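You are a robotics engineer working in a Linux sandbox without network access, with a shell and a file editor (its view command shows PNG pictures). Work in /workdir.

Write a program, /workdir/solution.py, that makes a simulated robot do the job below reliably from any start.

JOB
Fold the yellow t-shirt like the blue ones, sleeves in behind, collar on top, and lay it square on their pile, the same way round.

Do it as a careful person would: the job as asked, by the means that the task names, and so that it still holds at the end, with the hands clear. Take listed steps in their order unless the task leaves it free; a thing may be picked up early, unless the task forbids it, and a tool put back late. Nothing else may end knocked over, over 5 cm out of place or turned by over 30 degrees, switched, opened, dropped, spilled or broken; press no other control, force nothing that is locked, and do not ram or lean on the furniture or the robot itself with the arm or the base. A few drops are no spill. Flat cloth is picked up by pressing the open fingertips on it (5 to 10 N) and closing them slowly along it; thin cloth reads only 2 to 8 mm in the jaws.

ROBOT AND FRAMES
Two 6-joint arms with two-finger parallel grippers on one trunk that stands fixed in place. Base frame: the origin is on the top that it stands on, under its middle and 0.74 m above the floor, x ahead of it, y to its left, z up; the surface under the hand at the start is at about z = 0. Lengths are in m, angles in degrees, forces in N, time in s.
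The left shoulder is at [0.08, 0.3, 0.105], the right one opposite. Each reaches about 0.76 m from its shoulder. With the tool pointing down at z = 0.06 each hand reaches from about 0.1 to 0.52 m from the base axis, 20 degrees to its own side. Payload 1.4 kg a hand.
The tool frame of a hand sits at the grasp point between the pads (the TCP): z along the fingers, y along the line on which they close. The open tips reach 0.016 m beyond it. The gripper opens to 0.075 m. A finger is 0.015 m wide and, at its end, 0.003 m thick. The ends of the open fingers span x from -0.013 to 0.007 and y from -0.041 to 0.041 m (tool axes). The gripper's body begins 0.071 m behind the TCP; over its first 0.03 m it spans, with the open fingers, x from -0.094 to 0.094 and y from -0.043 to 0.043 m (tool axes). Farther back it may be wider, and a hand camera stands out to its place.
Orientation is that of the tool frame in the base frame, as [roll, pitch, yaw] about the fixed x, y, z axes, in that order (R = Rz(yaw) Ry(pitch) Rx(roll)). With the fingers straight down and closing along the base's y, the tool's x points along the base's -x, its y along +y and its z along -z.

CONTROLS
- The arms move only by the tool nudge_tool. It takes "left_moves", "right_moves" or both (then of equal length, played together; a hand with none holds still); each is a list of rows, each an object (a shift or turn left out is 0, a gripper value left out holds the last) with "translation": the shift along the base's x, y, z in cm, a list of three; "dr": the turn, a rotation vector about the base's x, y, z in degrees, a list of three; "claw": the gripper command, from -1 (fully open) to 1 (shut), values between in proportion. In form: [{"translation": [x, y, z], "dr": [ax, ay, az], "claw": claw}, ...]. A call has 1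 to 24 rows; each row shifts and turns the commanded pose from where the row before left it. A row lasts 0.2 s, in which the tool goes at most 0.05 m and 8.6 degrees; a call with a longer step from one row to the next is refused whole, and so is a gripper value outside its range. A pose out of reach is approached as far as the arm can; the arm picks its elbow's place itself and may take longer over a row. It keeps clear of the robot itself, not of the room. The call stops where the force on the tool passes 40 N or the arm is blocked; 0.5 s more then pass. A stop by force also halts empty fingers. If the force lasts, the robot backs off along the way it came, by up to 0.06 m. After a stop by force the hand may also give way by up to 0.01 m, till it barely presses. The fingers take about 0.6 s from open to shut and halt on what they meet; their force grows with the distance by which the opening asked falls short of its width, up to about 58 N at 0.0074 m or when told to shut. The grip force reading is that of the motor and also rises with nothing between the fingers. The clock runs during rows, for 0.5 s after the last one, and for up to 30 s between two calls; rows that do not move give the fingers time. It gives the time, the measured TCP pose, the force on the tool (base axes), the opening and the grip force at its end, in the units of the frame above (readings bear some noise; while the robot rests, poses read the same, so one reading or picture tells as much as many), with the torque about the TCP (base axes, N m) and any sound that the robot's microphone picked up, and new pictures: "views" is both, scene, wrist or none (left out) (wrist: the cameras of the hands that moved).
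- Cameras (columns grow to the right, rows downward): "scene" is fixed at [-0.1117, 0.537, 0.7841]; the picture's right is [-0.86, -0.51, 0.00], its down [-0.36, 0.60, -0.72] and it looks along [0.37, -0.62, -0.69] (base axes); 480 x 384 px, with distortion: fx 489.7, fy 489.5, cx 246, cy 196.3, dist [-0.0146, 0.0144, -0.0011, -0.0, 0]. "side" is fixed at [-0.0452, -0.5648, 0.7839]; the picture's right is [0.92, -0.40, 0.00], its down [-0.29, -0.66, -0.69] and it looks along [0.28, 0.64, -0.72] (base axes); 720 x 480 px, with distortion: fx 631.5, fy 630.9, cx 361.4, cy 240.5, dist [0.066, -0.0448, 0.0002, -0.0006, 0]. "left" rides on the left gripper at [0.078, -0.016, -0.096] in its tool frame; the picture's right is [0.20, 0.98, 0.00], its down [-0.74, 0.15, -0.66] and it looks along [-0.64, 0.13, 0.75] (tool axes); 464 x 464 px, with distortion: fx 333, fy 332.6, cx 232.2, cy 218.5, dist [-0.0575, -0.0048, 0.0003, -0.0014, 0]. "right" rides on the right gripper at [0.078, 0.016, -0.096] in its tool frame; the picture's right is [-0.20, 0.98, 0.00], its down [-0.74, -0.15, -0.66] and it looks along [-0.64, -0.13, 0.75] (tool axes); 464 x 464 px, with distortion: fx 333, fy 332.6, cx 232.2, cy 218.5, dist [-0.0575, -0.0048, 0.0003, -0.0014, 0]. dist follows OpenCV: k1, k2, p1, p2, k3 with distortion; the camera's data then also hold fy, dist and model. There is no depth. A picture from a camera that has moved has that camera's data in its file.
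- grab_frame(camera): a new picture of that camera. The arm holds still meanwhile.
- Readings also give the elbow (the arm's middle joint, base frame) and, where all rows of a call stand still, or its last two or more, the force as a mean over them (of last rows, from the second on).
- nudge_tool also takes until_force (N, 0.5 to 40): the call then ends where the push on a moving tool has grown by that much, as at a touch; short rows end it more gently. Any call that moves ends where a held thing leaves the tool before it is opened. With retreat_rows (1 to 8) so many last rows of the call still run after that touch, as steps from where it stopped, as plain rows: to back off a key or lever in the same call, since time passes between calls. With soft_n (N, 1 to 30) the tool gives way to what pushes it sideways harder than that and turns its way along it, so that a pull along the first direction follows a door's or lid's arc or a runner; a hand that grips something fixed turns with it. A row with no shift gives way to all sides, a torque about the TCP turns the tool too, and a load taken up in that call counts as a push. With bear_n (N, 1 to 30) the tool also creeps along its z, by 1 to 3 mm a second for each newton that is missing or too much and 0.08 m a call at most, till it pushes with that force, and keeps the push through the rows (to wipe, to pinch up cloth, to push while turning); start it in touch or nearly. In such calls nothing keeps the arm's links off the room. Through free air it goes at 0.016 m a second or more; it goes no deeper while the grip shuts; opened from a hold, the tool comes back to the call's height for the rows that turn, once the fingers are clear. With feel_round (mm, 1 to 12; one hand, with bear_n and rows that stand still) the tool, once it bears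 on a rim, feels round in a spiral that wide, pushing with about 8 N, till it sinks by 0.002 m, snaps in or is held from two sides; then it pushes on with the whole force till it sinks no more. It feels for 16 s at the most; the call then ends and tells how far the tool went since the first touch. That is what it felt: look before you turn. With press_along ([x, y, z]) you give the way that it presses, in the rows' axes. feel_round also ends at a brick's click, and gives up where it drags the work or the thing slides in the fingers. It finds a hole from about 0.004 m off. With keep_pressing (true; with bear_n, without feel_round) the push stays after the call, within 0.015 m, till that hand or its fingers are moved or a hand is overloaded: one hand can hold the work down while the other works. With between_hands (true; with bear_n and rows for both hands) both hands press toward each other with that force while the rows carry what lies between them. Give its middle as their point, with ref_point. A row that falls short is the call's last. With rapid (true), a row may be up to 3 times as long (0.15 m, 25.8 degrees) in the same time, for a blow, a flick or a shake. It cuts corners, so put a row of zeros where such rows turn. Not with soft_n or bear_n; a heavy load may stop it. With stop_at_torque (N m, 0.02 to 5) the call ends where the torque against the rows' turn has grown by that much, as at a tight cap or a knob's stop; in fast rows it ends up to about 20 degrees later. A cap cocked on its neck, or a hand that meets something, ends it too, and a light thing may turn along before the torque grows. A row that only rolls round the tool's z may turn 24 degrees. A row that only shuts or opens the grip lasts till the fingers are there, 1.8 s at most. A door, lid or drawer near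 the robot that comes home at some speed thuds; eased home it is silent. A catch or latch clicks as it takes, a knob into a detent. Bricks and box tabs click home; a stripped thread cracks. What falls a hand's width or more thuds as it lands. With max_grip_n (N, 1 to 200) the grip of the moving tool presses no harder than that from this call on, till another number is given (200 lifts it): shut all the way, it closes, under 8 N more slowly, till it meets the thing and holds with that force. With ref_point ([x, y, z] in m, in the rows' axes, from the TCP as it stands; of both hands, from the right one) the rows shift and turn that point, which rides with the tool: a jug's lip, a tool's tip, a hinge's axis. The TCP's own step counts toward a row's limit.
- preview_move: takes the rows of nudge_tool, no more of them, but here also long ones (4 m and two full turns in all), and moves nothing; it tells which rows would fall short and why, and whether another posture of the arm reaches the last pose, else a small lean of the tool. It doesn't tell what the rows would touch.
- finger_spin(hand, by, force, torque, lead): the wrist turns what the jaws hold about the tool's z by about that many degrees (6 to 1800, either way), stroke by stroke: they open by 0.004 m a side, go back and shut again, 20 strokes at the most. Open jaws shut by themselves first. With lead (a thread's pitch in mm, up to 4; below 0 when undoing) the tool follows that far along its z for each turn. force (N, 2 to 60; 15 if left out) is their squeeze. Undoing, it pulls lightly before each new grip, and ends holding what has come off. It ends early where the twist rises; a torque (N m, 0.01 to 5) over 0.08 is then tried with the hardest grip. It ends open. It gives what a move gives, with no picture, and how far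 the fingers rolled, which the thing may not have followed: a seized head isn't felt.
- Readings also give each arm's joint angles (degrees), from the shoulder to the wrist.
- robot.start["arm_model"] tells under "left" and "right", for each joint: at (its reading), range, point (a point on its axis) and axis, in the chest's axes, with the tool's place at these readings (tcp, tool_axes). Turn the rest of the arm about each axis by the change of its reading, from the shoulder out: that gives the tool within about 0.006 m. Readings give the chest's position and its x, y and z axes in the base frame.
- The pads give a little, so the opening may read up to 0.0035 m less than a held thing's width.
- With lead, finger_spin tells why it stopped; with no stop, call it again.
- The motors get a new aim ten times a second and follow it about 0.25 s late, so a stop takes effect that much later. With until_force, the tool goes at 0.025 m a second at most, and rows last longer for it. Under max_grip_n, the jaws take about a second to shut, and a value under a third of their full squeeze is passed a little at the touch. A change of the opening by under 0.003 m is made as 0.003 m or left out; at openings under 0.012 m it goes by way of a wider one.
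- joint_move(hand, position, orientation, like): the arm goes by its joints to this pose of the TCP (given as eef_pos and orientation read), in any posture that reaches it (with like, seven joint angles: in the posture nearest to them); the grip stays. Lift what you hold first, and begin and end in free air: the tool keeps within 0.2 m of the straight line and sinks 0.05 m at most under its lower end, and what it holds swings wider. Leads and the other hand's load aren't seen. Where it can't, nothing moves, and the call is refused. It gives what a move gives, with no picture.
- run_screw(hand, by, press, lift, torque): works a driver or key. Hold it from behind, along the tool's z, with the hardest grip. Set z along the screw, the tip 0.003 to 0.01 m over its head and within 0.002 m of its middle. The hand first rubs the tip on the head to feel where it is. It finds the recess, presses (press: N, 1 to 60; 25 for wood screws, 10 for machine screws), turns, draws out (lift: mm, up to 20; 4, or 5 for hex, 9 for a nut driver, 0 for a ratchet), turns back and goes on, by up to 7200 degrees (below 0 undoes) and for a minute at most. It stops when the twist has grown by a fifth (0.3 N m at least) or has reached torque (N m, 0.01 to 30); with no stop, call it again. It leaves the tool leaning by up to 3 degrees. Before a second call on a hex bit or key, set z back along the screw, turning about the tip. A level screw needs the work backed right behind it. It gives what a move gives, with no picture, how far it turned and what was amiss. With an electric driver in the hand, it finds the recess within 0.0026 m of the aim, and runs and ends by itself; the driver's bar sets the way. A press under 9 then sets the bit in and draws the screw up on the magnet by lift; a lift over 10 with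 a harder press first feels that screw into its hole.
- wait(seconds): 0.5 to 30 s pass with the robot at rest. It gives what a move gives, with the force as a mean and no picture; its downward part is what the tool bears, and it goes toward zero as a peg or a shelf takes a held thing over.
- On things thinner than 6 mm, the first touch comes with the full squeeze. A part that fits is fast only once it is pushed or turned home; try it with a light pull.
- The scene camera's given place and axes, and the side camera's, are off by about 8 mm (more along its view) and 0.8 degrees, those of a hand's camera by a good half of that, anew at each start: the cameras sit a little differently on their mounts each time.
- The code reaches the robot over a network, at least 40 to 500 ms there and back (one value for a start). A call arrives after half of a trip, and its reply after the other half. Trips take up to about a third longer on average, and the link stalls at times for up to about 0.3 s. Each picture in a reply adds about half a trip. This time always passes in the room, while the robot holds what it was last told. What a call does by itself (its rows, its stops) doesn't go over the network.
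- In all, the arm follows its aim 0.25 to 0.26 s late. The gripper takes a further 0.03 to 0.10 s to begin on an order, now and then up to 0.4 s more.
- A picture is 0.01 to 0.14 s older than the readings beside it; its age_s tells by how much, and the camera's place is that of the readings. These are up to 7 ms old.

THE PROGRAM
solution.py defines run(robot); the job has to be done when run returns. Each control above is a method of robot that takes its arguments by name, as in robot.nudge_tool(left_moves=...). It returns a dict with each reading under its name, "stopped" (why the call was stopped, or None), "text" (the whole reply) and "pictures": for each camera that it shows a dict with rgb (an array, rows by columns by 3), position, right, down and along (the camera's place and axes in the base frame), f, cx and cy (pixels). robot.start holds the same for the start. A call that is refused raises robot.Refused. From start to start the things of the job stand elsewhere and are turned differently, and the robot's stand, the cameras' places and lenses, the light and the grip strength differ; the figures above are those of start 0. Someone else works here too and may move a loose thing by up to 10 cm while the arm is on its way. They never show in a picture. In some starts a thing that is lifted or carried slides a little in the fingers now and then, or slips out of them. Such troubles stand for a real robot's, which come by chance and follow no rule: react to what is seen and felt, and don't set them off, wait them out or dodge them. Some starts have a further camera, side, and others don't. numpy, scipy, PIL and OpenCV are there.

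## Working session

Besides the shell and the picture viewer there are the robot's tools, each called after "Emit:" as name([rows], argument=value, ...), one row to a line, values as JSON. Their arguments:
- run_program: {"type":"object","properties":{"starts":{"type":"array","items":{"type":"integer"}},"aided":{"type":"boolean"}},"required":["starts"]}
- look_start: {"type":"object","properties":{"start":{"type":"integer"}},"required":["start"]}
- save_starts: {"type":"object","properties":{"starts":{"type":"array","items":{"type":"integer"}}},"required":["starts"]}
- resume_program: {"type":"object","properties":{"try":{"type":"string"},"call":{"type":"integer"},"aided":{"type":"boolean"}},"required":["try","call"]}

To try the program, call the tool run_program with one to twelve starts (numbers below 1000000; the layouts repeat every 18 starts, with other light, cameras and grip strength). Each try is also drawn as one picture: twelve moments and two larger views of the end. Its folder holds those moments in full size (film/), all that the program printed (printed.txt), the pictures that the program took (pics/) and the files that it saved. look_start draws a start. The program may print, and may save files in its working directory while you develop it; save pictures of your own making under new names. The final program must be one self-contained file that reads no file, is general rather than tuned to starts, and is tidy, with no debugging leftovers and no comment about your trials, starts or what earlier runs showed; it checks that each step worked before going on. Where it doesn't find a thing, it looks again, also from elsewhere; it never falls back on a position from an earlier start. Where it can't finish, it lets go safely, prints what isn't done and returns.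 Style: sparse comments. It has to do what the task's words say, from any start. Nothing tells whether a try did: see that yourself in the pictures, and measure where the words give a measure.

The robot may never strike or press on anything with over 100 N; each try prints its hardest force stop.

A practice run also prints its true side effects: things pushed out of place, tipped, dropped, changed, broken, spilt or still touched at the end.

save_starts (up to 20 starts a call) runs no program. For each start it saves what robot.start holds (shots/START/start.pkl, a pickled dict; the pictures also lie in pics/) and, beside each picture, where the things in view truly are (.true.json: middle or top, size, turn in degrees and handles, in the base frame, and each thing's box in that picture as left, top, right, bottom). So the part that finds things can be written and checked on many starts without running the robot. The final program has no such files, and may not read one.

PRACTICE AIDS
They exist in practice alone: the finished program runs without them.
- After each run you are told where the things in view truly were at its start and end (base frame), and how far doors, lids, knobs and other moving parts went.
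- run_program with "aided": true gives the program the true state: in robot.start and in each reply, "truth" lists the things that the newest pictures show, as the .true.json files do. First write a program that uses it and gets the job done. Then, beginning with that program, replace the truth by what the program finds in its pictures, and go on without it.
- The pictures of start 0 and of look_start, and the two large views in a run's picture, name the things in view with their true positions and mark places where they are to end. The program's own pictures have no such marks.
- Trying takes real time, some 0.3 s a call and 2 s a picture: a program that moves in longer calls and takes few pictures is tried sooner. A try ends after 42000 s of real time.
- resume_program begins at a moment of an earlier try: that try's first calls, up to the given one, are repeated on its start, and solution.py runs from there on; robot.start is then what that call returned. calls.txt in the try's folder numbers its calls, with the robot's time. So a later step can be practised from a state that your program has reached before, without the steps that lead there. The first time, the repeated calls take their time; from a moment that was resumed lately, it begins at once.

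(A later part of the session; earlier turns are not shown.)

```bash
cd /workdir; cat src/a_kin.py src/b_plan.py
```

```text
"""Spreads the yellow t-shirt, folds it and lays it on the pile of blue ones."""
from itertools import combinations, product

import cv2
import numpy as np
from scipy import ndimage
from scipy.optimize import least_squares, minimize
from scipy.spatial.transform import Rotation as Rot

HANDS = ('left', 'right')
SIDE = {'left': 1, 'right': -1}
UP = np.array([0, 0, 1.])


class Unfinished(Exception):
    pass


def unit(v):
    v = np.asarray(v, float)
    return v / (np.linalg.norm(v, axis=-1, keepdims=True) + 1e-12)


def dist(a, b):
    return np.linalg.norm(np.asarray(a) - b, axis=-1)


def dot(a, b):
    return (a * b).sum(-1)


def heading(a):
    return np.stack([np.cos(a), np.sin(a)], -1)


def angle(v):
    return np.arctan2(v[..., 1], v[..., 0])


def across(v):
    return np.stack([-v[..., 1], v[..., 0]], -1)


def wrap(a, period=2 * np.pi):
    return (a + period / 2) % period - period / 2


def at(p, z=0.):
    p = np.asarray(p, float)
    return np.stack(np.broadcast_arrays(p[..., 0], p[..., 1], z), -1)


# Arm geometry. Joint angles are in degrees, without the fixed third reading.

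LOW = np.array([-148, -88, 24, -88, 2, -118.])
HIGH = np.array([173, 118, 175, 88, 178, 118.])
UPPER_ARM, FOREARM, CRANK, WRIST = .264, .245, .06, .074
HAND = np.array([.044, 0, .1663])
TIP = np.array([-.003, 0, .016])
HAND_BALLS = np.array([[-.005, 0, -.002], [-.012, 0, -.045], [-.074, .026, -.076], [-.074, -.026, -.076],
                       [-.015, 0, -.088], [-.045, 0, -.13], [.04, 0, -.105], [.08, 0, -.11]])
RADII = np.array([.02, .03, .021, .021, .04, .033, .018, .023, .028, .05, .06, .05, .05, .06] + [.046] * 3 + [.06] * 3)
BULK = np.array([.021, .021, .04, .03, .018, .025, .025, .04, .04])
POLE = np.array([[-.01, 0, .03, .068], [-.012, 0, .086, .048]] + [[-.022 * i, 0, .1 + .05 * i, .034] for i in range(1, 10)])


def foot(h):
    return np.array([.06, .3 * SIDE[h], .105])


def forward(h, q):
    """TCP position, tool axes, and the shoulder, elbow, two wrist centres and wrist bracket."""
    s = SIDE[h]
    q = np.radians(q)[..., None]
    out = at(heading(-s * q[..., 0, 0]))
    left = np.cross(UP, out)

    def link(a):
        return np.sin(a) * out + np.cos(a) * UP

    shoulder = foot(h) + .02 * out
    elbow = shoulder + UPPER_ARM * link(q[..., 1, :])
    a = q[..., 1, :] + q[..., 2, :]
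    wrist = elbow + FOREARM * link(a) + CRANK * link(a - np.pi / 2)
    a = a + q[..., 3, :]
    palm = wrist + WRIST * link(a)
    b, c = s * (q[..., 4, :] - np.pi / 2), -s * q[..., 5, :]
    z, x = np.cos(b) * link(a) + np.sin(b) * left, link(a + np.pi / 2)
    x = np.cos(c) * x + np.sin(c) * np.cross(z, x)
    R = np.stack([x, np.cross(z, x), z], -1)
    bracket = palm + .02 * link(a) + .078 * link(a - np.pi / 2)
    return palm + R @ HAND, R, np.stack([shoulder, elbow, wrist, palm, bracket], -2)


def inverse(h, p, R):
    """Joint angles for a TCP pose; out of reach, the elbow comes out straight."""
    s, z = SIDE[h], R[..., 2]
    w = p - R @ HAND - foot(h)
    out = at(heading(angle(w)))
    b = np.arcsin(np.clip(dot(z, np.cross(UP, out)), -1, 1))
    a = (np.arctan2(dot(z, out), z[..., 2]) + 1.2) % (2 * np.pi) - 1.2
    r, t = dot(w, out) - .02 - WRIST * np.sin(a), w[..., 2] - WRIST * np.cos(a)
    fore = np.hypot(FOREARM, CRANK)
    k = np.arccos(np.clip((r * r + t * t - UPPER_ARM ** 2 - fore ** 2) / (2 * UPPER_ARM * fore), -1, 1))
    q1 = np.arctan2(r, t) - np.arctan2(fore * np.sin(k), UPPER_ARM + fore * np.cos(k))
    q2 = k + np.arctan2(CRANK, FOREARM)
    x = np.cos(a)[..., None] * out - np.sin(a)[..., None] * UP
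    c = np.arctan2(dot(R[..., 0], np.cross(z, x)), dot(R[..., 0], x))
    return np.degrees(np.stack([-s * angle(w), q1, q2, a - q1 - q2, s * b + np.pi / 2, -s * c], -1))


def slack(q):
    return np.minimum(q - LOW, HIGH - q)


def balls(p, R, joints):
    shoulder, elbow, wrist, palm, bracket = np.moveaxis(joints, -2, 0)
    arm = [bracket, palm, wrist] + [wrist + (elbow - wrist) * t for t in (.25, .5, .75)]
    arm += [elbow + (shoulder - elbow) * t for t in (0, .28, .56, .82, 1)] + [shoulder - .06 * UP]
    return np.concatenate([p[..., None, :] + HAND_BALLS @ np.swapaxes(R, -1, -2), np.stack(arm, -2)], -2)


def gaps_between(a, b):
    return (dist(a[..., :, None, :], b[..., None, :, :]) - RADII[:, None] - RADII).min(-1)


def gaps_to_body(a):
    pole = (dist(a[..., :14, None, :], POLE[:, :3]) - RADII[:14, None] - POLE[:, 3]).min(-1)
    own = (dist(a[..., :9, None, :], a[..., None, 15:, :]) - RADII[:9, None] - RADII[15:]).min(-1)
    return np.concatenate([pole, own], -1)


# Motion planning. A move is a list of key poses for both hands, solved together in joint space.

PARKED = np.array([-25, -35, 100, 60, 90, 0.])
MARGIN = .012


def key(tip=None, jaws=None, firm=False, floor=-1., rest=None, give=1e3, lean=None, turn=None):
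    """Fingertip place, closing direction and finger direction wanted of a hand, with their weights."""
    placed = tip is not None
    weights = np.array([1e3, 50, 4, 2.] if firm else [200, 2, 2, 1.]) * placed
    if jaws is None:
        weights[2] = 0
    elif turn:
        weights[2] = turn
    if lean is not None:
        weights[3] *= 4
    return np.r_[tip if placed else UP, (1, 0) if jaws is None else unit(jaws), -UP if lean is None else unit(lean),
                 weights, floor, PARKED if rest is None else rest, 1 / give]


def idle():
    return key(floor=.14, give=25)


def hinge(x):
    return np.maximum(x, 0)


def aim_errors(q, R, k):
    y = R[..., 1]
    return np.concatenate([k[..., 9:10] * y[..., 2:], k[..., 10:11] * dot(y[..., :2], across(k[..., 3:5]))[..., None],
                           k[..., 11:12] * (R[..., 2] - k[..., 5:8]), hinge(8 - slack(q))], -1)


def arm_errors(h, q, k, ground, margin):
    p, R, joints = forward(h, q)
    tip, b = p + R @ TIP, balls(p, R, joints)
    low = ground(b[..., 2:11, :2], BULK) + BULK + .012 - b[..., 2:11, 2]
    errors = [k[..., 8:9] * (tip - k[..., :3]), aim_errors(q, R, k), 200 * hinge(k[..., 12:13] - tip[..., 2:]),
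              (q - k[..., 13:19]) * k[..., 19:], 300 * hinge(margin - gaps_to_body(b)), 300 * hinge(low),
              300 * hinge(.04 - dot(joints[..., 3, :] - foot(h), unit(joints[..., 0, :] - foot(h))))[..., None]]
    return np.concatenate(errors, -1), b


def refine(Q, keys, ground, margin, ends=(None, None)):
    """Levenberg-Marquardt on all key poses at once. Q is keys by 12 joint angles."""
    n = len(Q)
    steps = np.diff(np.eye(n + 2), axis=0)[(ends[0] is None):n + 1 - (ends[1] is None)] / 35
    pads = [np.zeros(12) if e is None else e for e in ends]

    def errors(Q):
        (e1, b1), (e2, b2) = (arm_errors(h, Q[..., 6 * i:6 * i + 6], keys[h], ground, margin)
                              for i, h in enumerate(HANDS))
        return np.concatenate([e1, e2, 300 * hinge(margin - gaps_between(b1, b2))], -1)

    def jerks(Q):
        return steps @ np.vstack([pads[0], Q, pads[1]])

    def total(Q):
        return (errors(Q) ** 2).sum() + (jerks(Q) ** 2).sum()

    smooth = np.kron(steps[:, 1:-1].T @ steps[:, 1:-1], np.eye(12))
    cost, damping = total(Q), .01
    for _ in range(25):
        e = errors(Q + np.vstack([np.zeros(12), .02 * np.eye(12)])[:, None])
        J = (e[1:] - e[0]).transpose(1, 0, 2) / .02
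        H = smooth.copy()
        for i in range(n):
            H[12 * i:12 * i + 12, 12 * i:12 * i + 12] += J[i] @ J[i].T
        slope = (np.einsum('nij,nj->ni', J, e[0]) + steps[:, 1:-1].T @ jerks(Q)).ravel()
        for _ in range(7):
            trial = Q - np.linalg.solve(H + damping * np.eye(12 * n), slope).reshape(n, 12)
            gain = cost - total(trial)
            if gain > 0:
                Q, cost, damping = trial, cost - gain, damping / 4
                break
            damping *= 5
        if gain < .002 * cost and damping < .01 or gain <= 0:
            break
    return Q, cost


def tool_axes(jaws, tilt, lean=0., towards=None):
    """Fingers down and closing along the azimuth `jaws`, tilted about that line, then leant towards a heading."""
    y = at(heading(jaws))
    z = np.sin(tilt)[..., None] * np.cross(y, UP) - np.cos(tilt)[..., None] * UP
    R = np.stack([np.cross(y, z), np.broadcast_to(y, z.shape), z], -1)
    return R if towards is None else Rot.from_rotvec(lean[:, None] * np.cross(towards, UP)).as_matrix() @ R


def guesses(h, keys):
    """Rough joint paths for one hand, one for each way round of the jaws, the better first."""
    turn, tilt, lean = np.radians(list(product(range(-90, 91, 30), range(-50, 81, 10), range(0, 81, 16)))).T
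    found = []
    for flip in (0, np.pi):
        path, total = [], 0
        for k in keys:
            if not k[8]:
                path.append(k[13:19])
                continue
            out = unit(at(k[:2] - foot(h)[:2]))
            R = tool_axes((angle(k[3:5]) if k[10] else angle(out) + np.pi / 2) + flip + turn, tilt, lean, out)
            q = inverse(h, k[:3] - R @ TIP, R)
            cost = (aim_errors(q, R, k) ** 2).sum(-1) + (((q - path[-1]) / 35) ** 2).sum(-1) if path else \
                (aim_errors(q, R, k) ** 2).sum(-1) + turn ** 2
            path.append(q[cost.argmin()])
            total += cost.min()
        found.append((total, np.clip(path, LOW, HIGH)))
    found.sort(key=lambda f: f[0])
    return [path for total, path in found if total < found[0][0] + 25]


def solve(keys, ground, margin):
    n = len(next(iter(keys.values())))
    for ks in keys.values():
        for a, b in zip(ks, ks[1:]):
            b[3:5] *= 1 if a[3:5] @ b[3:5] >= 0 else -1
    starts = [guesses(h, keys[h]) if h in keys else [np.tile(PARKED, (n, 1))] for h in HANDS]
    keys = {h: np.array(keys.get(h, [idle()] * n)) for h in HANDS}
    found = [refine(np.hstack(pair), keys, ground, margin) for pair in product(*starts)]
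    return min(found, key=lambda f: f[1] + 1e4 * hinge(.004 - clearance(np.linspace(f[0], f[0][np.r_[1:n, -1]], 5))))


def tips(Q):
    poses = [forward(h, Q[..., 6 * i:6 * i + 6]) for i, h in enumerate(HANDS)]
    return np.stack([p + R @ TIP for p, R, _ in poses], -2)


def clearance(Q):
    a, b = (balls(*forward(h, Q[..., 6 * i:6 * i + 6])) for i, h in enumerate(HANDS))
    limits = slack(Q.reshape(-1, 6)).min()
    return min(gaps_between(a, b).min(), gaps_to_body(a).min(), gaps_to_body(b).min(), limits / 200)


def transit(start, end, ground, margin):
    """A clear joint path between two postures in free air."""
    n = int(abs(end - start).max() / 18) + 2
    t = np.linspace(0, 1, n + 2)[1:-1, None]
    heights = np.minimum(tips(start)[:, 2], tips(end)[:, 2])
    keys = {h: np.array([key(floor=min(z, .14))] * n) for h, z in zip(HANDS, heights)}
    best = None
    for detour in (0, .7):
        bulge = detour * np.sin(np.pi * t)
        Q = (start + (end - start) * t) * (1 - bulge) + np.tile(PARKED, 2) * bulge
        Q, cost = refine(Q, keys, ground, margin + .01, (start, end))
        if best is None or cost < best[1]:
            best = Q, cost
        if clearance(Q) > margin:
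            break
    return np.vstack([best[0], end])


def reach_table():
    """How awkward a level pinch is, by distance from the arm's foot and by the jaws' angle to that line."""
    r, jaws, tilt = np.meshgrid(np.arange(0, 1, .01), np.radians(np.arange(0, 181, 10)),
                                np.radians(np.arange(-28, 37, 4)), indexing='ij')
    cost = 99.
    for turn, flip in product((0, -.3, .3, -.6, .6), (0, np.pi)):
        R = tool_axes(jaws + turn + flip, tilt)
        q = inverse('left', at(foot('left')[:2] + r[..., None] * (1, 0)) - R @ TIP, R)
        awkward = (tilt / .65) ** 2 + 4 * turn ** 2 + hinge(8 - slack(q).min(-1)) / 2
        awkward[:26] += (hinge(MARGIN - gaps_to_body(balls(*forward('left', q[:26]))).min(-1)) / .006) ** 2
        cost = np.minimum(cost, awkward.min(-1))
    r = r[..., 0]
    return cost + (hinge(.2 - r) / .06) ** 2 + (hinge(r - .57) / .025) ** 2


REACH = reach_table()


def reach_cost(h, p, jaws=None):
    out = p - foot(h)[:2]
    turn = 90 + 0 * p[..., 0] if jaws is None else np.degrees(angle(jaws) - angle(out)) % 180
    cost = REACH[np.round(dist(out, 0) * 100).astype(int).clip(0, 99), np.round(turn / 10).astype(int)]
    return cost + (hinge(.15 - dist(p, 0)) / .018) ** 2 + (hinge(.08 - p[..., 0]) / .025) ** 2


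def crossing_cost(left, right):
    """Grows as the arms, reaching for these two places, come in each other's way."""
    def gap(p, a, b):
        return dist(p, a + (b - a) * np.clip(dot(p - a, b - a) / dot(b - a, b - a), 0, 1)[..., None])

    a, b = foot('left')[:2], foot('right')[:2]
    apart = np.minimum(gap(left, b, right), gap(right, a, left))
    crossed = (angle(left - a) < angle(right - a)) & (angle(right - b) > angle(left - b))
    return (hinge(.16 - apart) / .025) ** 2 + 50 * crossed


def holding_cost(hands, places, jaws):
    """Cost of holding one or two places with these hands."""
    cost = sum(reach_cost(*part) for part in zip(hands, places, jaws))
    return cost + (crossing_cost(*(places[hands.index(h)] for h in HANDS)) if len(hands) == 2 else 0)


def choices(count):
    return [HANDS, HANDS[::-1]] if count == 2 else [(h,) for h in HANDS]


def easiest(*stations):
    """Least cost of taking the same hands through stations of (places, jaws)."""
    return np.minimum(*(sum(holding_cost(hands, *s) for s in stations) for hands in choices(len(stations[0][0]))))


def wrist_turn(h, start, jaws, end, turn):
    """Cost of the wrist's roll for turning the jaws on the way between two places, and the way round to go."""
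    bearings = [angle(p - foot(h)[:2]) for p in (start, end)]
    swing = wrap(bearings[1] - bearings[0])
    first, roll = wrap(angle(jaws) - bearings[0] + np.pi / 2, np.pi), wrap(turn - swing)
    ways = np.array([(np.maximum(abs(first + a), abs(first + a + roll + b)), roll + b + swing)
                     for a, b in product((-np.pi, 0, np.pi), (0, -2 * np.pi, 2 * np.pi))])
    most, turn = np.take_along_axis(ways, ways[:, :1].argmin(0)[None], 0)[0]
    return (hinge(most - 1.8) / .1) ** 2, turn
```

```bash
cd /workdir; cat src/c_cam.py src/d_rig.py
```

```text
# Cameras. Every picture is mapped onto one grid on the table: rows run along x, columns along y.

CELL = .002
ORIGIN = np.array([-.1, -.62])
GRID = ORIGIN + CELL * np.stack(np.mgrid[:430, :620], -1)
PAST_FINGERS = np.array([(0, 0), (464, 0), (464, 322), (337, 172), (299, 176), (286, 336), (235, 336), (215, 364),
                         (130, 360), (165, 148), (127, 135), (0, 243)])
OPEN_FINGERS = np.array(list(product([-.005], (-.04, .04), (.005, -.035))))
JOINT_DOUBT = np.array([.4, .5, .5, 2.2, 2.2, 2.4])


def cells(p):
    return (np.asarray(p)[..., :2] - ORIGIN) / CELL


def sample(field, p, order=0):
    return ndimage.map_coordinates(np.asarray(field, np.float32), np.moveaxis(cells(p), -1, 0), order=order,
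                                   mode='nearest')


def fill(*polygons):
    mask = np.zeros(GRID.shape[:2], np.uint8)
    for polygon in polygons:
        cv2.fillPoly(mask, [np.round(cells(polygon)[:, ::-1] * 8).astype(np.int32)], 1, shift=3)
    return mask > 0


def morph(mask, op, radius):
    disc = cv2.getStructuringElement(cv2.MORPH_ELLIPSE, (2 * round(radius / CELL) + 1,) * 2)
    return cv2.morphologyEx(mask.astype(np.uint8), op, disc) > 0


def depth_in(mask):
    """Distance to the mask's edge, positive inside."""
    inside, outside = (cv2.distanceTransform(m.astype(np.uint8), cv2.DIST_L2, 5) for m in (mask, ~mask))
    return np.clip((inside - outside) * CELL, -1, 1)


def largest(mask):
    n, labels, stats, _ = cv2.connectedComponentsWithStats(mask.astype(np.uint8))
    return labels == 1 + stats[1:, 4].argmax() if n > 1 else mask


def blur(a, sigma, weight=None):
    if weight is None:
        return cv2.GaussianBlur(a.astype(np.float32), (0, 0), sigma)
    return blur(a * weight, sigma) / (blur(weight, sigma) + 1e-4)


class View:
    def __init__(self, name, reply):
        picture = reply['pictures'][name]
        self.name, self.rgb = name, np.ascontiguousarray(picture['rgb'])
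        self.lens = picture['f'], picture.get('fy', picture['f']), picture['cx'], picture['cy']
        self.distortion = picture.get('dist', np.zeros(5))
        u, _, v = np.linalg.svd([picture[k] for k in ('right', 'down', 'along')])
        self.read = self.eye, self.axes = np.array(picture['position'], float), u @ v
        self.open = np.ones(self.rgb.shape[:2], np.uint8)
        if name in HANDS:
            self.joints = np.delete(reply[name + '_joint angles'], 2)
            outline = (PAST_FINGERS - (232, 0)) * (SIDE[name], 1) + (232, 0)
            self.open = cv2.fillPoly(0 * self.open, [outline], 1)
        rows, columns = np.indices(self.open.shape)[:, ::4, ::4]
        sight = unit(at(np.stack([columns, rows], -1) - self.lens[2:], self.lens[0])) @ self.axes
        for h in HANDS:
            p, R, joints = forward(h, np.delete(reply[h + '_joint angles'], 2))
            first = 20 * (h == name)
            body = np.vstack([p + OPEN_FINGERS @ R.T, balls(p, R, joints)])[first:] - self.eye
            radii = np.r_[[.03] * 4, RADII.clip(.035, .05)][first:]
            hidden = (hinge(sight @ body.T) ** 2 > dot(body, body) - radii ** 2).any(-1)
            self.open &= cv2.resize(1 - hidden.astype(np.uint8), self.open.shape[::-1])

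    def corrected(self, own, arm=None):
        """Camera place and axes, given the errors of this view and of its arm in standard deviations."""
        eye, axes = self.read
        if self.name not in HANDS:
            return eye + .006 * own[:3], axes @ Rot.from_rotvec(.009 * own[3:]).as_matrix()
        p0, R0, _ = forward(self.name, self.joints)
        p, R, _ = forward(self.name, self.joints + JOINT_DOUBT * arm[:6] + .15 * own)
        mount = Rot.from_rotvec(.005 * arm[12:]).as_matrix()
        return p + .004 * arm[6:9] + R @ ((eye - p0) @ R0 + .003 * arm[9:12]), axes @ R0 @ mount @ R.T

    def pixels(self, P):
        X = (P - self.eye) @ self.axes.T
        x, y = np.moveaxis(X[..., :2] / np.maximum(X[..., 2:], 1e-3), -1, 0).clip(-1.5, 1.5)
        (k1, k2, p1, p2, k3), (fx, fy, cx, cy), r = self.distortion, self.lens, x * x + y * y
        g = 1 + r * (k1 + r * (k2 + r * k3))
        return (fx * (x * g + 2 * p1 * x * y + p2 * (r + 2 * x * x)) + cx,
                fy * (y * g + p1 * (r + 2 * y * y) + 2 * p2 * x * y) + cy)

    def warp(self, image, P):
        u, v = self.pixels(P)
        return cv2.remap(image, u.astype(np.float32), v.astype(np.float32), cv2.INTER_LINEAR)

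    def overhead(self, z=0.):
        """The picture laid on the grid at height z, and where it shows the grid."""
        P = at(GRID, z)
        seen = (self.warp(self.open * 255, P) > 250) & (dist(P, self.eye) < 3 * self.eye[2])
        return self.warp(self.rgb, P), seen & ((P - self.eye) @ self.axes[2] > .05)

    def rays(self, p):
        X = (at(p) - self.eye) @ self.axes.T
        return X / X[:, 2:]


def grain(view):
    """The table's grain as this view shows it, with even contrast."""
    image, seen = view.overhead()
    r, g, b = np.moveaxis(image.astype(np.float32) + 4, -1, 0)
    wood = morph((r > 1.03 * g) & (g > 1.05 * b) & (b > .42 * g) & (g > 30), cv2.MORPH_CLOSE, .002)
    wood = morph(wood & seen, cv2.MORPH_ERODE, .004)
    shade = np.log(g + b)
    lines = (blur(shade, .9, wood) - blur(shade, 5, wood)) * wood
    return lines / np.sqrt(blur(lines ** 2, 18, wood) + 1e-5), wood


def landmarks(view):
    lines, wood = grain(view)
    sift = cv2.SIFT_create(2500, contrastThreshold=.03, edgeThreshold=25)
    points, looks = sift.detectAndCompute(np.clip(128 + 50 * lines, 0, 255).astype(np.uint8),
                                          morph(wood, cv2.MORPH_ERODE, .004).astype(np.uint8))
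    data = np.array([(*k.pt[::-1], np.radians(k.angle), np.log(k.size)) for k in points]).reshape(-1, 4)
    return ORIGIN + CELL * data[:, :2], looks, data[:, 2], data[:, 3]


def pair_up(a, b):
    if min(len(a[0]), len(b[0])) < 15:
        return None
    unlike = (a[1] ** 2).sum(1)[:, None] + (b[1] ** 2).sum(1) - 2 * a[1] @ b[1].T
    for axis in range(2):
        unlike[abs(a[0][:, axis, None] - b[0][:, axis]) > .11] = np.inf
    j = unlike.argmin(1)
    i = np.nonzero((unlike.argmin(0)[j] == np.arange(len(j))) & (unlike.min(1) < 300 ** 2)
                   & (abs(wrap(a[2] - b[2][j])) < .45) & (abs(a[3] - b[3][j]) < .4))[0]
    if len(i) < 15:
        return None
    _, agree = cv2.findHomography(a[0][i], b[0][j[i]], cv2.RANSAC, .004, maxIters=4000)
    if agree is None or agree.sum() < max(14, .15 * len(i)):
        return None
    i = i[agree.ravel() > 0]
    i = i[np.linspace(0, len(i) - 1, min(len(i), 40)).astype(int)]
    return a[0][i], b[0][j[i]]


def calibrate(views):
    """Bundle adjustment on the table's grain. Returns each arm's errors and moves the views to their true places."""
    marks = [landmarks(v) for v in views]
    links = []
    for i, j in combinations(np.argsort([v.eye[2] for v in views]), 2):
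        pair = pair_up(marks[i], marks[j])
        if pair is not None:
            links.append((np.full(len(pair[0]), i), np.full(len(pair[0]), j), views[i].rays(pair[0]),
                          views[j].rays(pair[1])))
    x = np.zeros(30 + 6 * len(views))

    def poses(x):
        arms = dict(zip(HANDS, x[:30].reshape(2, 15)))
        return [v.corrected(own, arms.get(v.name)) for v, own in zip(views, x[30:].reshape(-1, 6))]

    def misfit(flat):
        eyes, axes = flat[:, :3], flat[:, 3:].reshape(-1, 3, 3)
        d = np.einsum('ni,nij->nj', near_rays, axes[near])
        X = np.einsum('nij,nj->ni', axes[far], eyes[near] - d * eyes[near, 2:] / d[:, 2:] - eyes[far])
        return X[:, :2] / X[:, 2:] - far_rays[:, :2]

    def errors(x):
        return misfit(np.array([np.r_[eye, axes.ravel()] for eye, axes in poses(x)]))

    if links:
        near, far, near_rays, far_rays = map(np.concatenate, zip(*links))
        for i, spread in enumerate((.05, .02, .01, .005, .003, .003, .003)):
            e = errors(x)
            if i in (0, 2):
                J = np.stack([errors(x + d) - e for d in .01 * np.eye(len(x))], -1).reshape(-1, len(x)) / .01
            w = np.repeat(1 / (spread ** 2 + (e ** 2).sum(1) / 2), 2)
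            x = x - np.linalg.solve((J.T * w) @ J + np.eye(len(x)), (J.T * w) @ e.ravel() + x)
    for v, (eye, axes) in zip(views, poses(x)):
        v.eye, v.axes = eye, axes
    return dict(zip(HANDS, x[:30].reshape(2, 15)))


def table_top(views):
    """The convex region in which pairs of views agree on the grain."""
    grains = [grain(v) for v in views]
    agree = np.zeros(GRID.shape[:2], bool)
    for (u, (a, wa)), (v, (b, wb)) in combinations(zip(views, grains), 2):
        if dist(u.eye, v.eye) > .15:
            both = wa & wb
            likeness = blur(a * b * both, 6) / np.sqrt(blur(a * a * both, 6) * blur(b * b * both, 6) + 1e-3)
            agree |= morph((likeness > .62) & both, cv2.MORPH_OPEN, .016)
    agree = largest(morph(agree, cv2.MORPH_DILATE, .02)) & agree
    points = np.vstack([GRID[agree], [(-.05, .36), (-.05, -.36), (.12, .36), (.12, -.36), (.45, 0)]])
    hull = fill(cv2.convexHull(points.astype(np.float32))[:, 0])
    return depth_in(hull) > .022


def colours(view, z):
    """Yellowness and blueness against the table's colour, log brightness, and where they hold."""
    image, seen = view.overhead(z)
    r, g, b = np.moveaxis(np.log(blur(image, .6) + 4), -1, 0)
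    wood = seen & (r - b > .4) & (g > 3.6) & (g - b - .8 * (r - g) < .6) & (dist(GRID, (.28, 0)) < .38)
    red, warm = (np.median((r - g)[wood]), np.median((g - b)[wood])) if wood.any() else (.3, .45)
    yellow = g - b - warm - .8 * (r - g - red) - 2.5 * hinge(red - .2 - (r - g))
    return yellow * (g > 2.9), (b - r) * (g > 3.1), g, seen, r - g - red


def clutter(views):
    """Where things lie that are neither table nor t-shirt."""
    maps = [colours(v, .015) for v in views]
    odd = sum((abs(m[4]) > .17) & (m[0] < .2) & (m[1] < 0) & m[3] for m in maps)
    return morph(morph((odd > .7 * sum(m[3] for m in maps)) & (odd > 1), cv2.MORPH_CLOSE, .008), cv2.MORPH_OPEN, .018)


class Pile:
    """The blue pile: middle, direction of the collar, and size across and along that."""
    HEIGHT = .04

    def __init__(self, views, table):
        maps = [colours(v, .03) for v in views]
        seen = sum(m[3] for m in maps)
        votes = sum((m[1] > .03) & m[3] for m in maps)
        self.mask = largest(morph((votes > .7 * seen) & morph(table, cv2.MORPH_DILATE, .05), cv2.MORPH_OPEN, .01))
        self.whole = self.mask.sum() * CELL ** 2 > .022 and seen[morph(self.mask, cv2.MORPH_DILATE, .012)].min() > 0
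        if not self.mask.any():
            return
        points = GRID[self.mask]
        turns = heading(np.radians(np.arange(0, 90, .5)))
        spans = [np.percentile(points @ t.T, (1.5, 98.5), axis=0) for t in (turns, across(turns))]
        best = (np.diff(spans[0], axis=0) * np.diff(spans[1], axis=0)).argmin()
        axes = np.array([turns[best], across(turns[best])])
        self.middle = np.array([s[:, best].mean() for s in spans]) @ axes
        tops = [colours(v, self.HEIGHT) for v in views]
        seams = sum(abs(blur(m[2], .8) - blur(m[2], 2.5)) * m[3] for m in tops) / (sum(m[3] for m in tops) + .01)
        inner = depth_in(self.mask) > .014

        def collar(d):
            patch = inner & (dist(GRID, self.middle + .075 * d) < .05)
            return seams[patch].mean() if patch.any() else 0

        self.way = max(np.vstack([axes, -axes]), key=collar)
        self.size = np.array([np.ptp(np.percentile(points @ d, (1.5, 98.5))) / .95
                              for d in (across(self.way), self.way)])


# The robot. Postures are kept as true joint angles; the calibrated errors are taken off when commanding.

OPEN, SHUT = -1., 1.
BITE = .018
VARIANT = dict(pinned=1, sweep=1, two=0)


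class Grasp:
    """A pinch at the cloth's edge, with one finger outside it and one on it."""

    def __init__(self, edge, inward, lean=None):
        self.edge, self.inward, self.lean, self.held = edge, inward, lean, edge + BITE * inward


def rows_between(Q):
    """Shifts and turns of both hands from each posture to the next."""
    poses = [forward(h, Q[:, 6 * i:6 * i + 6]) for i, h in enumerate(HANDS)]
    return (np.array([np.diff(p, axis=0) for p, _, _ in poses]),
            np.array([Rot.from_matrix(R[1:] @ R[:-1].transpose(0, 2, 1)).as_rotvec(degrees=True) for _, R, _ in poses]))


def moves(Q, claws):
    return {h + '_moves': [dict(translation=(100 * d).tolist(), dr=w.tolist(), claw=float(np.clip(c, -1, 1)))
                           for d, w, c in zip(*rows)] for h, *rows in zip(HANDS, *rows_between(Q), np.transpose(claws))}


class Rig:
    def __init__(self, robot):
        self.robot, self.reply = robot, robot.start
        self.errors = {h: np.zeros(15) for h in HANDS}
        self.claws = np.full(2, OPEN)
        self.pile, self.adrift = None, False
        self.sync()
        self.lookouts = [self.overhead_postures(h) for h in HANDS]

    def offsets(self):
        return np.concatenate([JOINT_DOUBT * self.errors[h][:6] for h in HANDS])

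    def readings(self):
        return np.concatenate([np.delete(self.reply[h + '_joint angles'], 2) for h in HANDS])

    def sync(self):
        self.commanded = self.readings()

    def posture(self):
        return self.commanded + self.offsets()

    def shift(self, h):
        return .004 * self.errors[h][6:9]

    def fingertips(self):
        return {h: p + self.shift(h) for h, p in zip(HANDS, tips(self.readings() + self.offsets()))}

    def ground(self, p, spread=0.):
        """Height of what lies within `spread` of the places p, with a soft edge."""
        if self.pile is None:
            return 0 * p[..., 0]
        d = p[..., :2] - self.pile.middle
        outside = np.maximum(abs(d @ across(self.pile.way)) - .088, abs(d @ self.pile.way) - .098)
        return Pile.HEIGHT * np.clip((spread - outside) / (.003 + .7 * spread), 0, 1)

    def solve(self, keys, margin=MARGIN):
        keys = {h: [np.r_[k[:3] - self.shift(h), k[3:]] for k in ks] for h, ks in keys.items()}
        return solve(keys, self.ground, margin)

    def reachable(self, Q):
        Q = np.vstack([self.commanded, Q - self.offsets()])
        Q = Q[np.unique(np.linspace(0, len(Q) - 1, 25).round().astype(int))]
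        try:
            return 'short' not in self.robot.preview_move(**moves(Q, [self.claws] * 24))['text']
        except self.robot.Refused:
            return True

    def play(self, steps, views='none'):
        """Runs steps of (posture, claws, metres a row, least rows). False if the robot stopped on the way."""
        Q, claws = [self.commanded], [self.claws]
        for goal, grip, pace, count in steps:
            while True:
                part = np.linspace(Q[-1], goal - self.offsets(), count + 1)
                shifts, turns = rows_between(part)
                if dist(shifts, 0).max() <= pace and dist(turns, 0).max() <= 8.5:
                    break
                count += 1
            Q += list(part[1:])
            claws += list(np.linspace(claws[-1], claws[-1] if grip is None else grip, count + 1)[1:])
        for first in range(0, len(Q) - 1, 24):
            last = min(first + 24, len(Q) - 1)
            self.reply = self.robot.nudge_tool(views=views if last == len(Q) - 1 else 'none',
                                               **moves(np.array(Q[first:last + 1]), claws[first + 1:last + 1]))
            self.commanded, self.claws = Q[last], claws[last]
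            if self.reply['stopped'] or 'out of reach' in self.reply['text']:
                self.sync()
                self.adrift = True
                return False
        return True

    def route(self, goal, claws=None, margin=MARGIN):
        return [(q, claws, .049, 1) for q in transit(self.posture(), goal, self.ground, margin)]

    def let_go(self):
        """Opens both hands and lifts them clear."""
        self.play([(self.posture(), [OPEN, OPEN], .02, 1)])
        for _ in range(2):
            q = self.posture()
            keys = {h: np.array([key(at(p, max(p[2], .12)))]) for h, p in zip(HANDS, tips(q))}
            if self.play([(refine(q[None], keys, self.ground, .02, (q, None))[0][0], None, .025, 1)]):
                break

    def reset(self):
        """After a stop the commanded pose is in doubt, so it is set anew."""
        for i, h in enumerate(HANDS):
            q = self.commanded[6 * i:6 * i + 6]
            p, R, _ = forward(h, q)
            try:
                self.reply = self.robot.joint_move(hand=h, position=p.tolist(), like=np.insert(q, 2, 0).tolist(),
                                                   orientation=Rot.from_matrix(R).as_euler('xyz', True).tolist())
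            except self.robot.Refused:
                continue
        self.adrift = False

    def handle(self, grasps, path, pace=.04, turn=None):
        """Pinches the cloth, takes it along the path and lets go. Tells whether every hand kept its hold."""
        start, end, opening = (.006, BITE, .032) if VARIANT['pinned'] else (.01, .01, .04)
        keys = {}
        for h, g in grasps.items():
            z, (last, inward) = self.ground(g.held), path[-1][h]
            a, b, out = g.edge + start * g.inward, g.edge + end * g.inward, at(-inward)
            away = last + out * (.04 if VARIANT['sweep'] else .005) + UP * (.002 if VARIANT['sweep'] else .02)
            stops = [(at(a, z + .09), g.inward), (at(a, z + .028), g.inward, True), (at(a, z - .006), g.inward, True),
                     (at(b, z - .011), g.inward, True), (at(b, z + .022), g.inward), *(stop[h] for stop in path[:-1]),
                     (last, inward, True), (last + .004 * out, inward, True), (away, inward, True),
                     (away + .02 * out + .09 * UP, inward)]
            keys[h] = [key(*stop, lean=g.lean, turn=turn if stop[2:] else None) for stop in stops]
        ready, shut = ([c if h in grasps else OPEN for h in HANDS] for c in (1 - opening / .0375, SHUT))
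        for margin in (MARGIN, .022, .034):
            Q, cost = self.solve(keys, margin)
            approach = self.route(Q[0], ready, margin)
            if self.reachable(np.vstack([[step[0] for step in approach], Q[1:]])):
                break
        log('handle', {h: (g.edge, np.degrees(angle(g.inward)).round().item()) for h, g in grasps.items()}, 'margin', margin, 'cost %.0f clear %.3f' % (cost, clearance(Q)),
            'miss', np.max([dist(tips(Q)[:, HANDS.index(h)] + self.shift(h), np.array(k)[:, :3]) for h, k in keys.items()], 0))
        if VARIANT.get('q'): log(Q.round().astype(int))
        held = (self.play(approach + [(Q[1], None, .04, 1)])
                and self.play([(Q[2], None, .015, 1), (Q[3], shut, .01, 5), (Q[3] + .07 * (Q[4] - Q[3]), None, .01, 2),
                               (Q[4], None, .02, 1)], views='wrist')
                and all(self.reply[h + '_opening'] > .0008 for h in grasps))
        if not held:
            log('MISSED')
            self.let_go()
            return None
        steps = [(q, None, pace, 1) for q in Q[5:-4]]
        steps += [(Q[-4], None, .02, 2), (Q[-3], ready, .01, 3), (Q[-2], None, .014, 1), (Q[-1], None, .04, 1)]
        if self.play(steps):
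            return True
        log('LOST')
        done = dist(tips(Q[5:-3]), tips(self.posture())).sum(-1).argmin()
        self.claws = np.where([self.reply[h + '_opening'] < .015 for h in HANDS], shut, OPEN)
        if not self.play(steps[done + 1:]):
            self.let_go()
        return False

    def view(self, name):
        if name not in self.reply['pictures']:
            self.reply = self.robot.grab_frame(camera=name)
        view = View(name, self.reply)
        view.eye, view.axes = view.corrected(np.zeros(6), self.errors.get(name))
        return view

    def overhead_postures(self, h):
        """Postures in which the hand's camera looks down from high up, with that camera's place and axes."""
        Q = np.array([(a, b, c, 80, d, e) for a, (b, c), d, e in product(
            range(-50, 61, 10), ((-38, 86), (-26, 82), (-12, 76), (3, 66)), range(42, 139, 8), (-108, -75, 75, 108))])
        view = View(h, self.robot.start)
        p0, R0, _ = forward(h, view.joints)
        p, R, joints = forward(h, Q)
        eyes, axes = p + R @ ((view.eye - p0) @ R0), view.axes @ R0 @ R.transpose(0, 2, 1)
        body = balls(p, R, joints)
        good = (eyes[:, 2] > .44) & (axes[:, 2, 2] < -.8) & (gaps_to_body(body).min(-1) > .03)
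        return Q[good], eyes[good], axes[good], body[good], view

    def best_lookout(self, points, earlier):
        """The pair of overhead postures that adds most to what has been seen of the points."""
        ranked, now = [], self.posture().reshape(2, 6)
        counts = sum(sample(v.overhead()[1], points) for v in earlier) + np.zeros(len(points))
        for (Q, eyes, axes, body, view), q in zip(self.lookouts, now):
            d = at(points) - eyes[:, None]
            X = d @ axes.transpose(0, 2, 1)
            uv = (X[..., :2] / X[..., 2:].clip(.05) * view.lens[0] + view.lens[2:]).astype(int).clip(0, 463)
            free = np.pad(cv2.erode(view.open, np.ones((21, 21), np.uint8))[10:-10, 10:-10], 10)
            shown = free[uv[..., 1], uv[..., 0]] * (-unit(d)[..., 2])
            effort = abs(Q - q).max(-1) / 5000 + sum(hinge(.1 - dist(eyes, v.eye)) for v in earlier)
            top = np.argsort(effort - (shown / (1 + counts)).mean(-1))[:90]
            ranked.append((Q[top], shown[top], body[top], effort[top]))
        (Qa, a, body_a, effort_a), (Qb, b, body_b, effort_b) = ranked
        worth = (1 - np.exp(-1.5 * (counts + a[:, None] + b))).mean(-1) - effort_a[:, None] - effort_b
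        worth -= gaps_between(body_a[:, None], body_b).min(-1) < .05
        i, j = np.unravel_index(worth.argmax(), worth.shape)
        return np.r_[Qa[i], Qb[j]]

    def look(self, region, earlier=()):
        """Two pictures from above that show as much as they can of the region."""
        stride = max(1, int(np.sqrt(region.sum() / 500)))
        points = GRID[::stride, ::stride][region[::stride, ::stride]]
        for _ in range(3):
            if self.play(self.route(self.best_lookout(points, earlier), [OPEN, OPEN]), views='wrist'):
                break
        views = [self.view(h) for h in HANDS]
        if self.adrift:
            self.reset()
        return views

    def survey(self):
        """Calibrates the arms and cameras, and finds the table and the pile."""
        views = [View(name, self.robot.start) for name in self.robot.start['pictures']]
        region = (dist(GRID, (.25, 0)) < .45) & (GRID[..., 0] > .06) & (GRID[..., 0] < .62)
        above = self.look(region)
        above += self.look(region, above)
        for y, jaws in ((.17, (1, .3)), (.2, (-.7, 1))):
            Q, _ = self.solve({h: [key((.27, y * s, .2), (jaws[0], jaws[1] * s), lean=(0, .35 * s, -1))]
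                               for h, s in SIDE.items()})
            self.play(self.route(Q[0]), views='wrist')
            views += [self.view(h) for h in HANDS]
        self.errors = calibrate(views + above)
        self.table, self.clutter = table_top(views + above), clutter(views + above)
        for _ in range(4):
            pile = Pile(above, self.table)
            if pile.whole:
                self.pile = pile
                return above
            above += self.look(morph(pile.mask, cv2.MORPH_DILATE, .12) if pile.mask.any() else self.table, above)
        raise Unfinished('the pile of blue t-shirts was not found')
```

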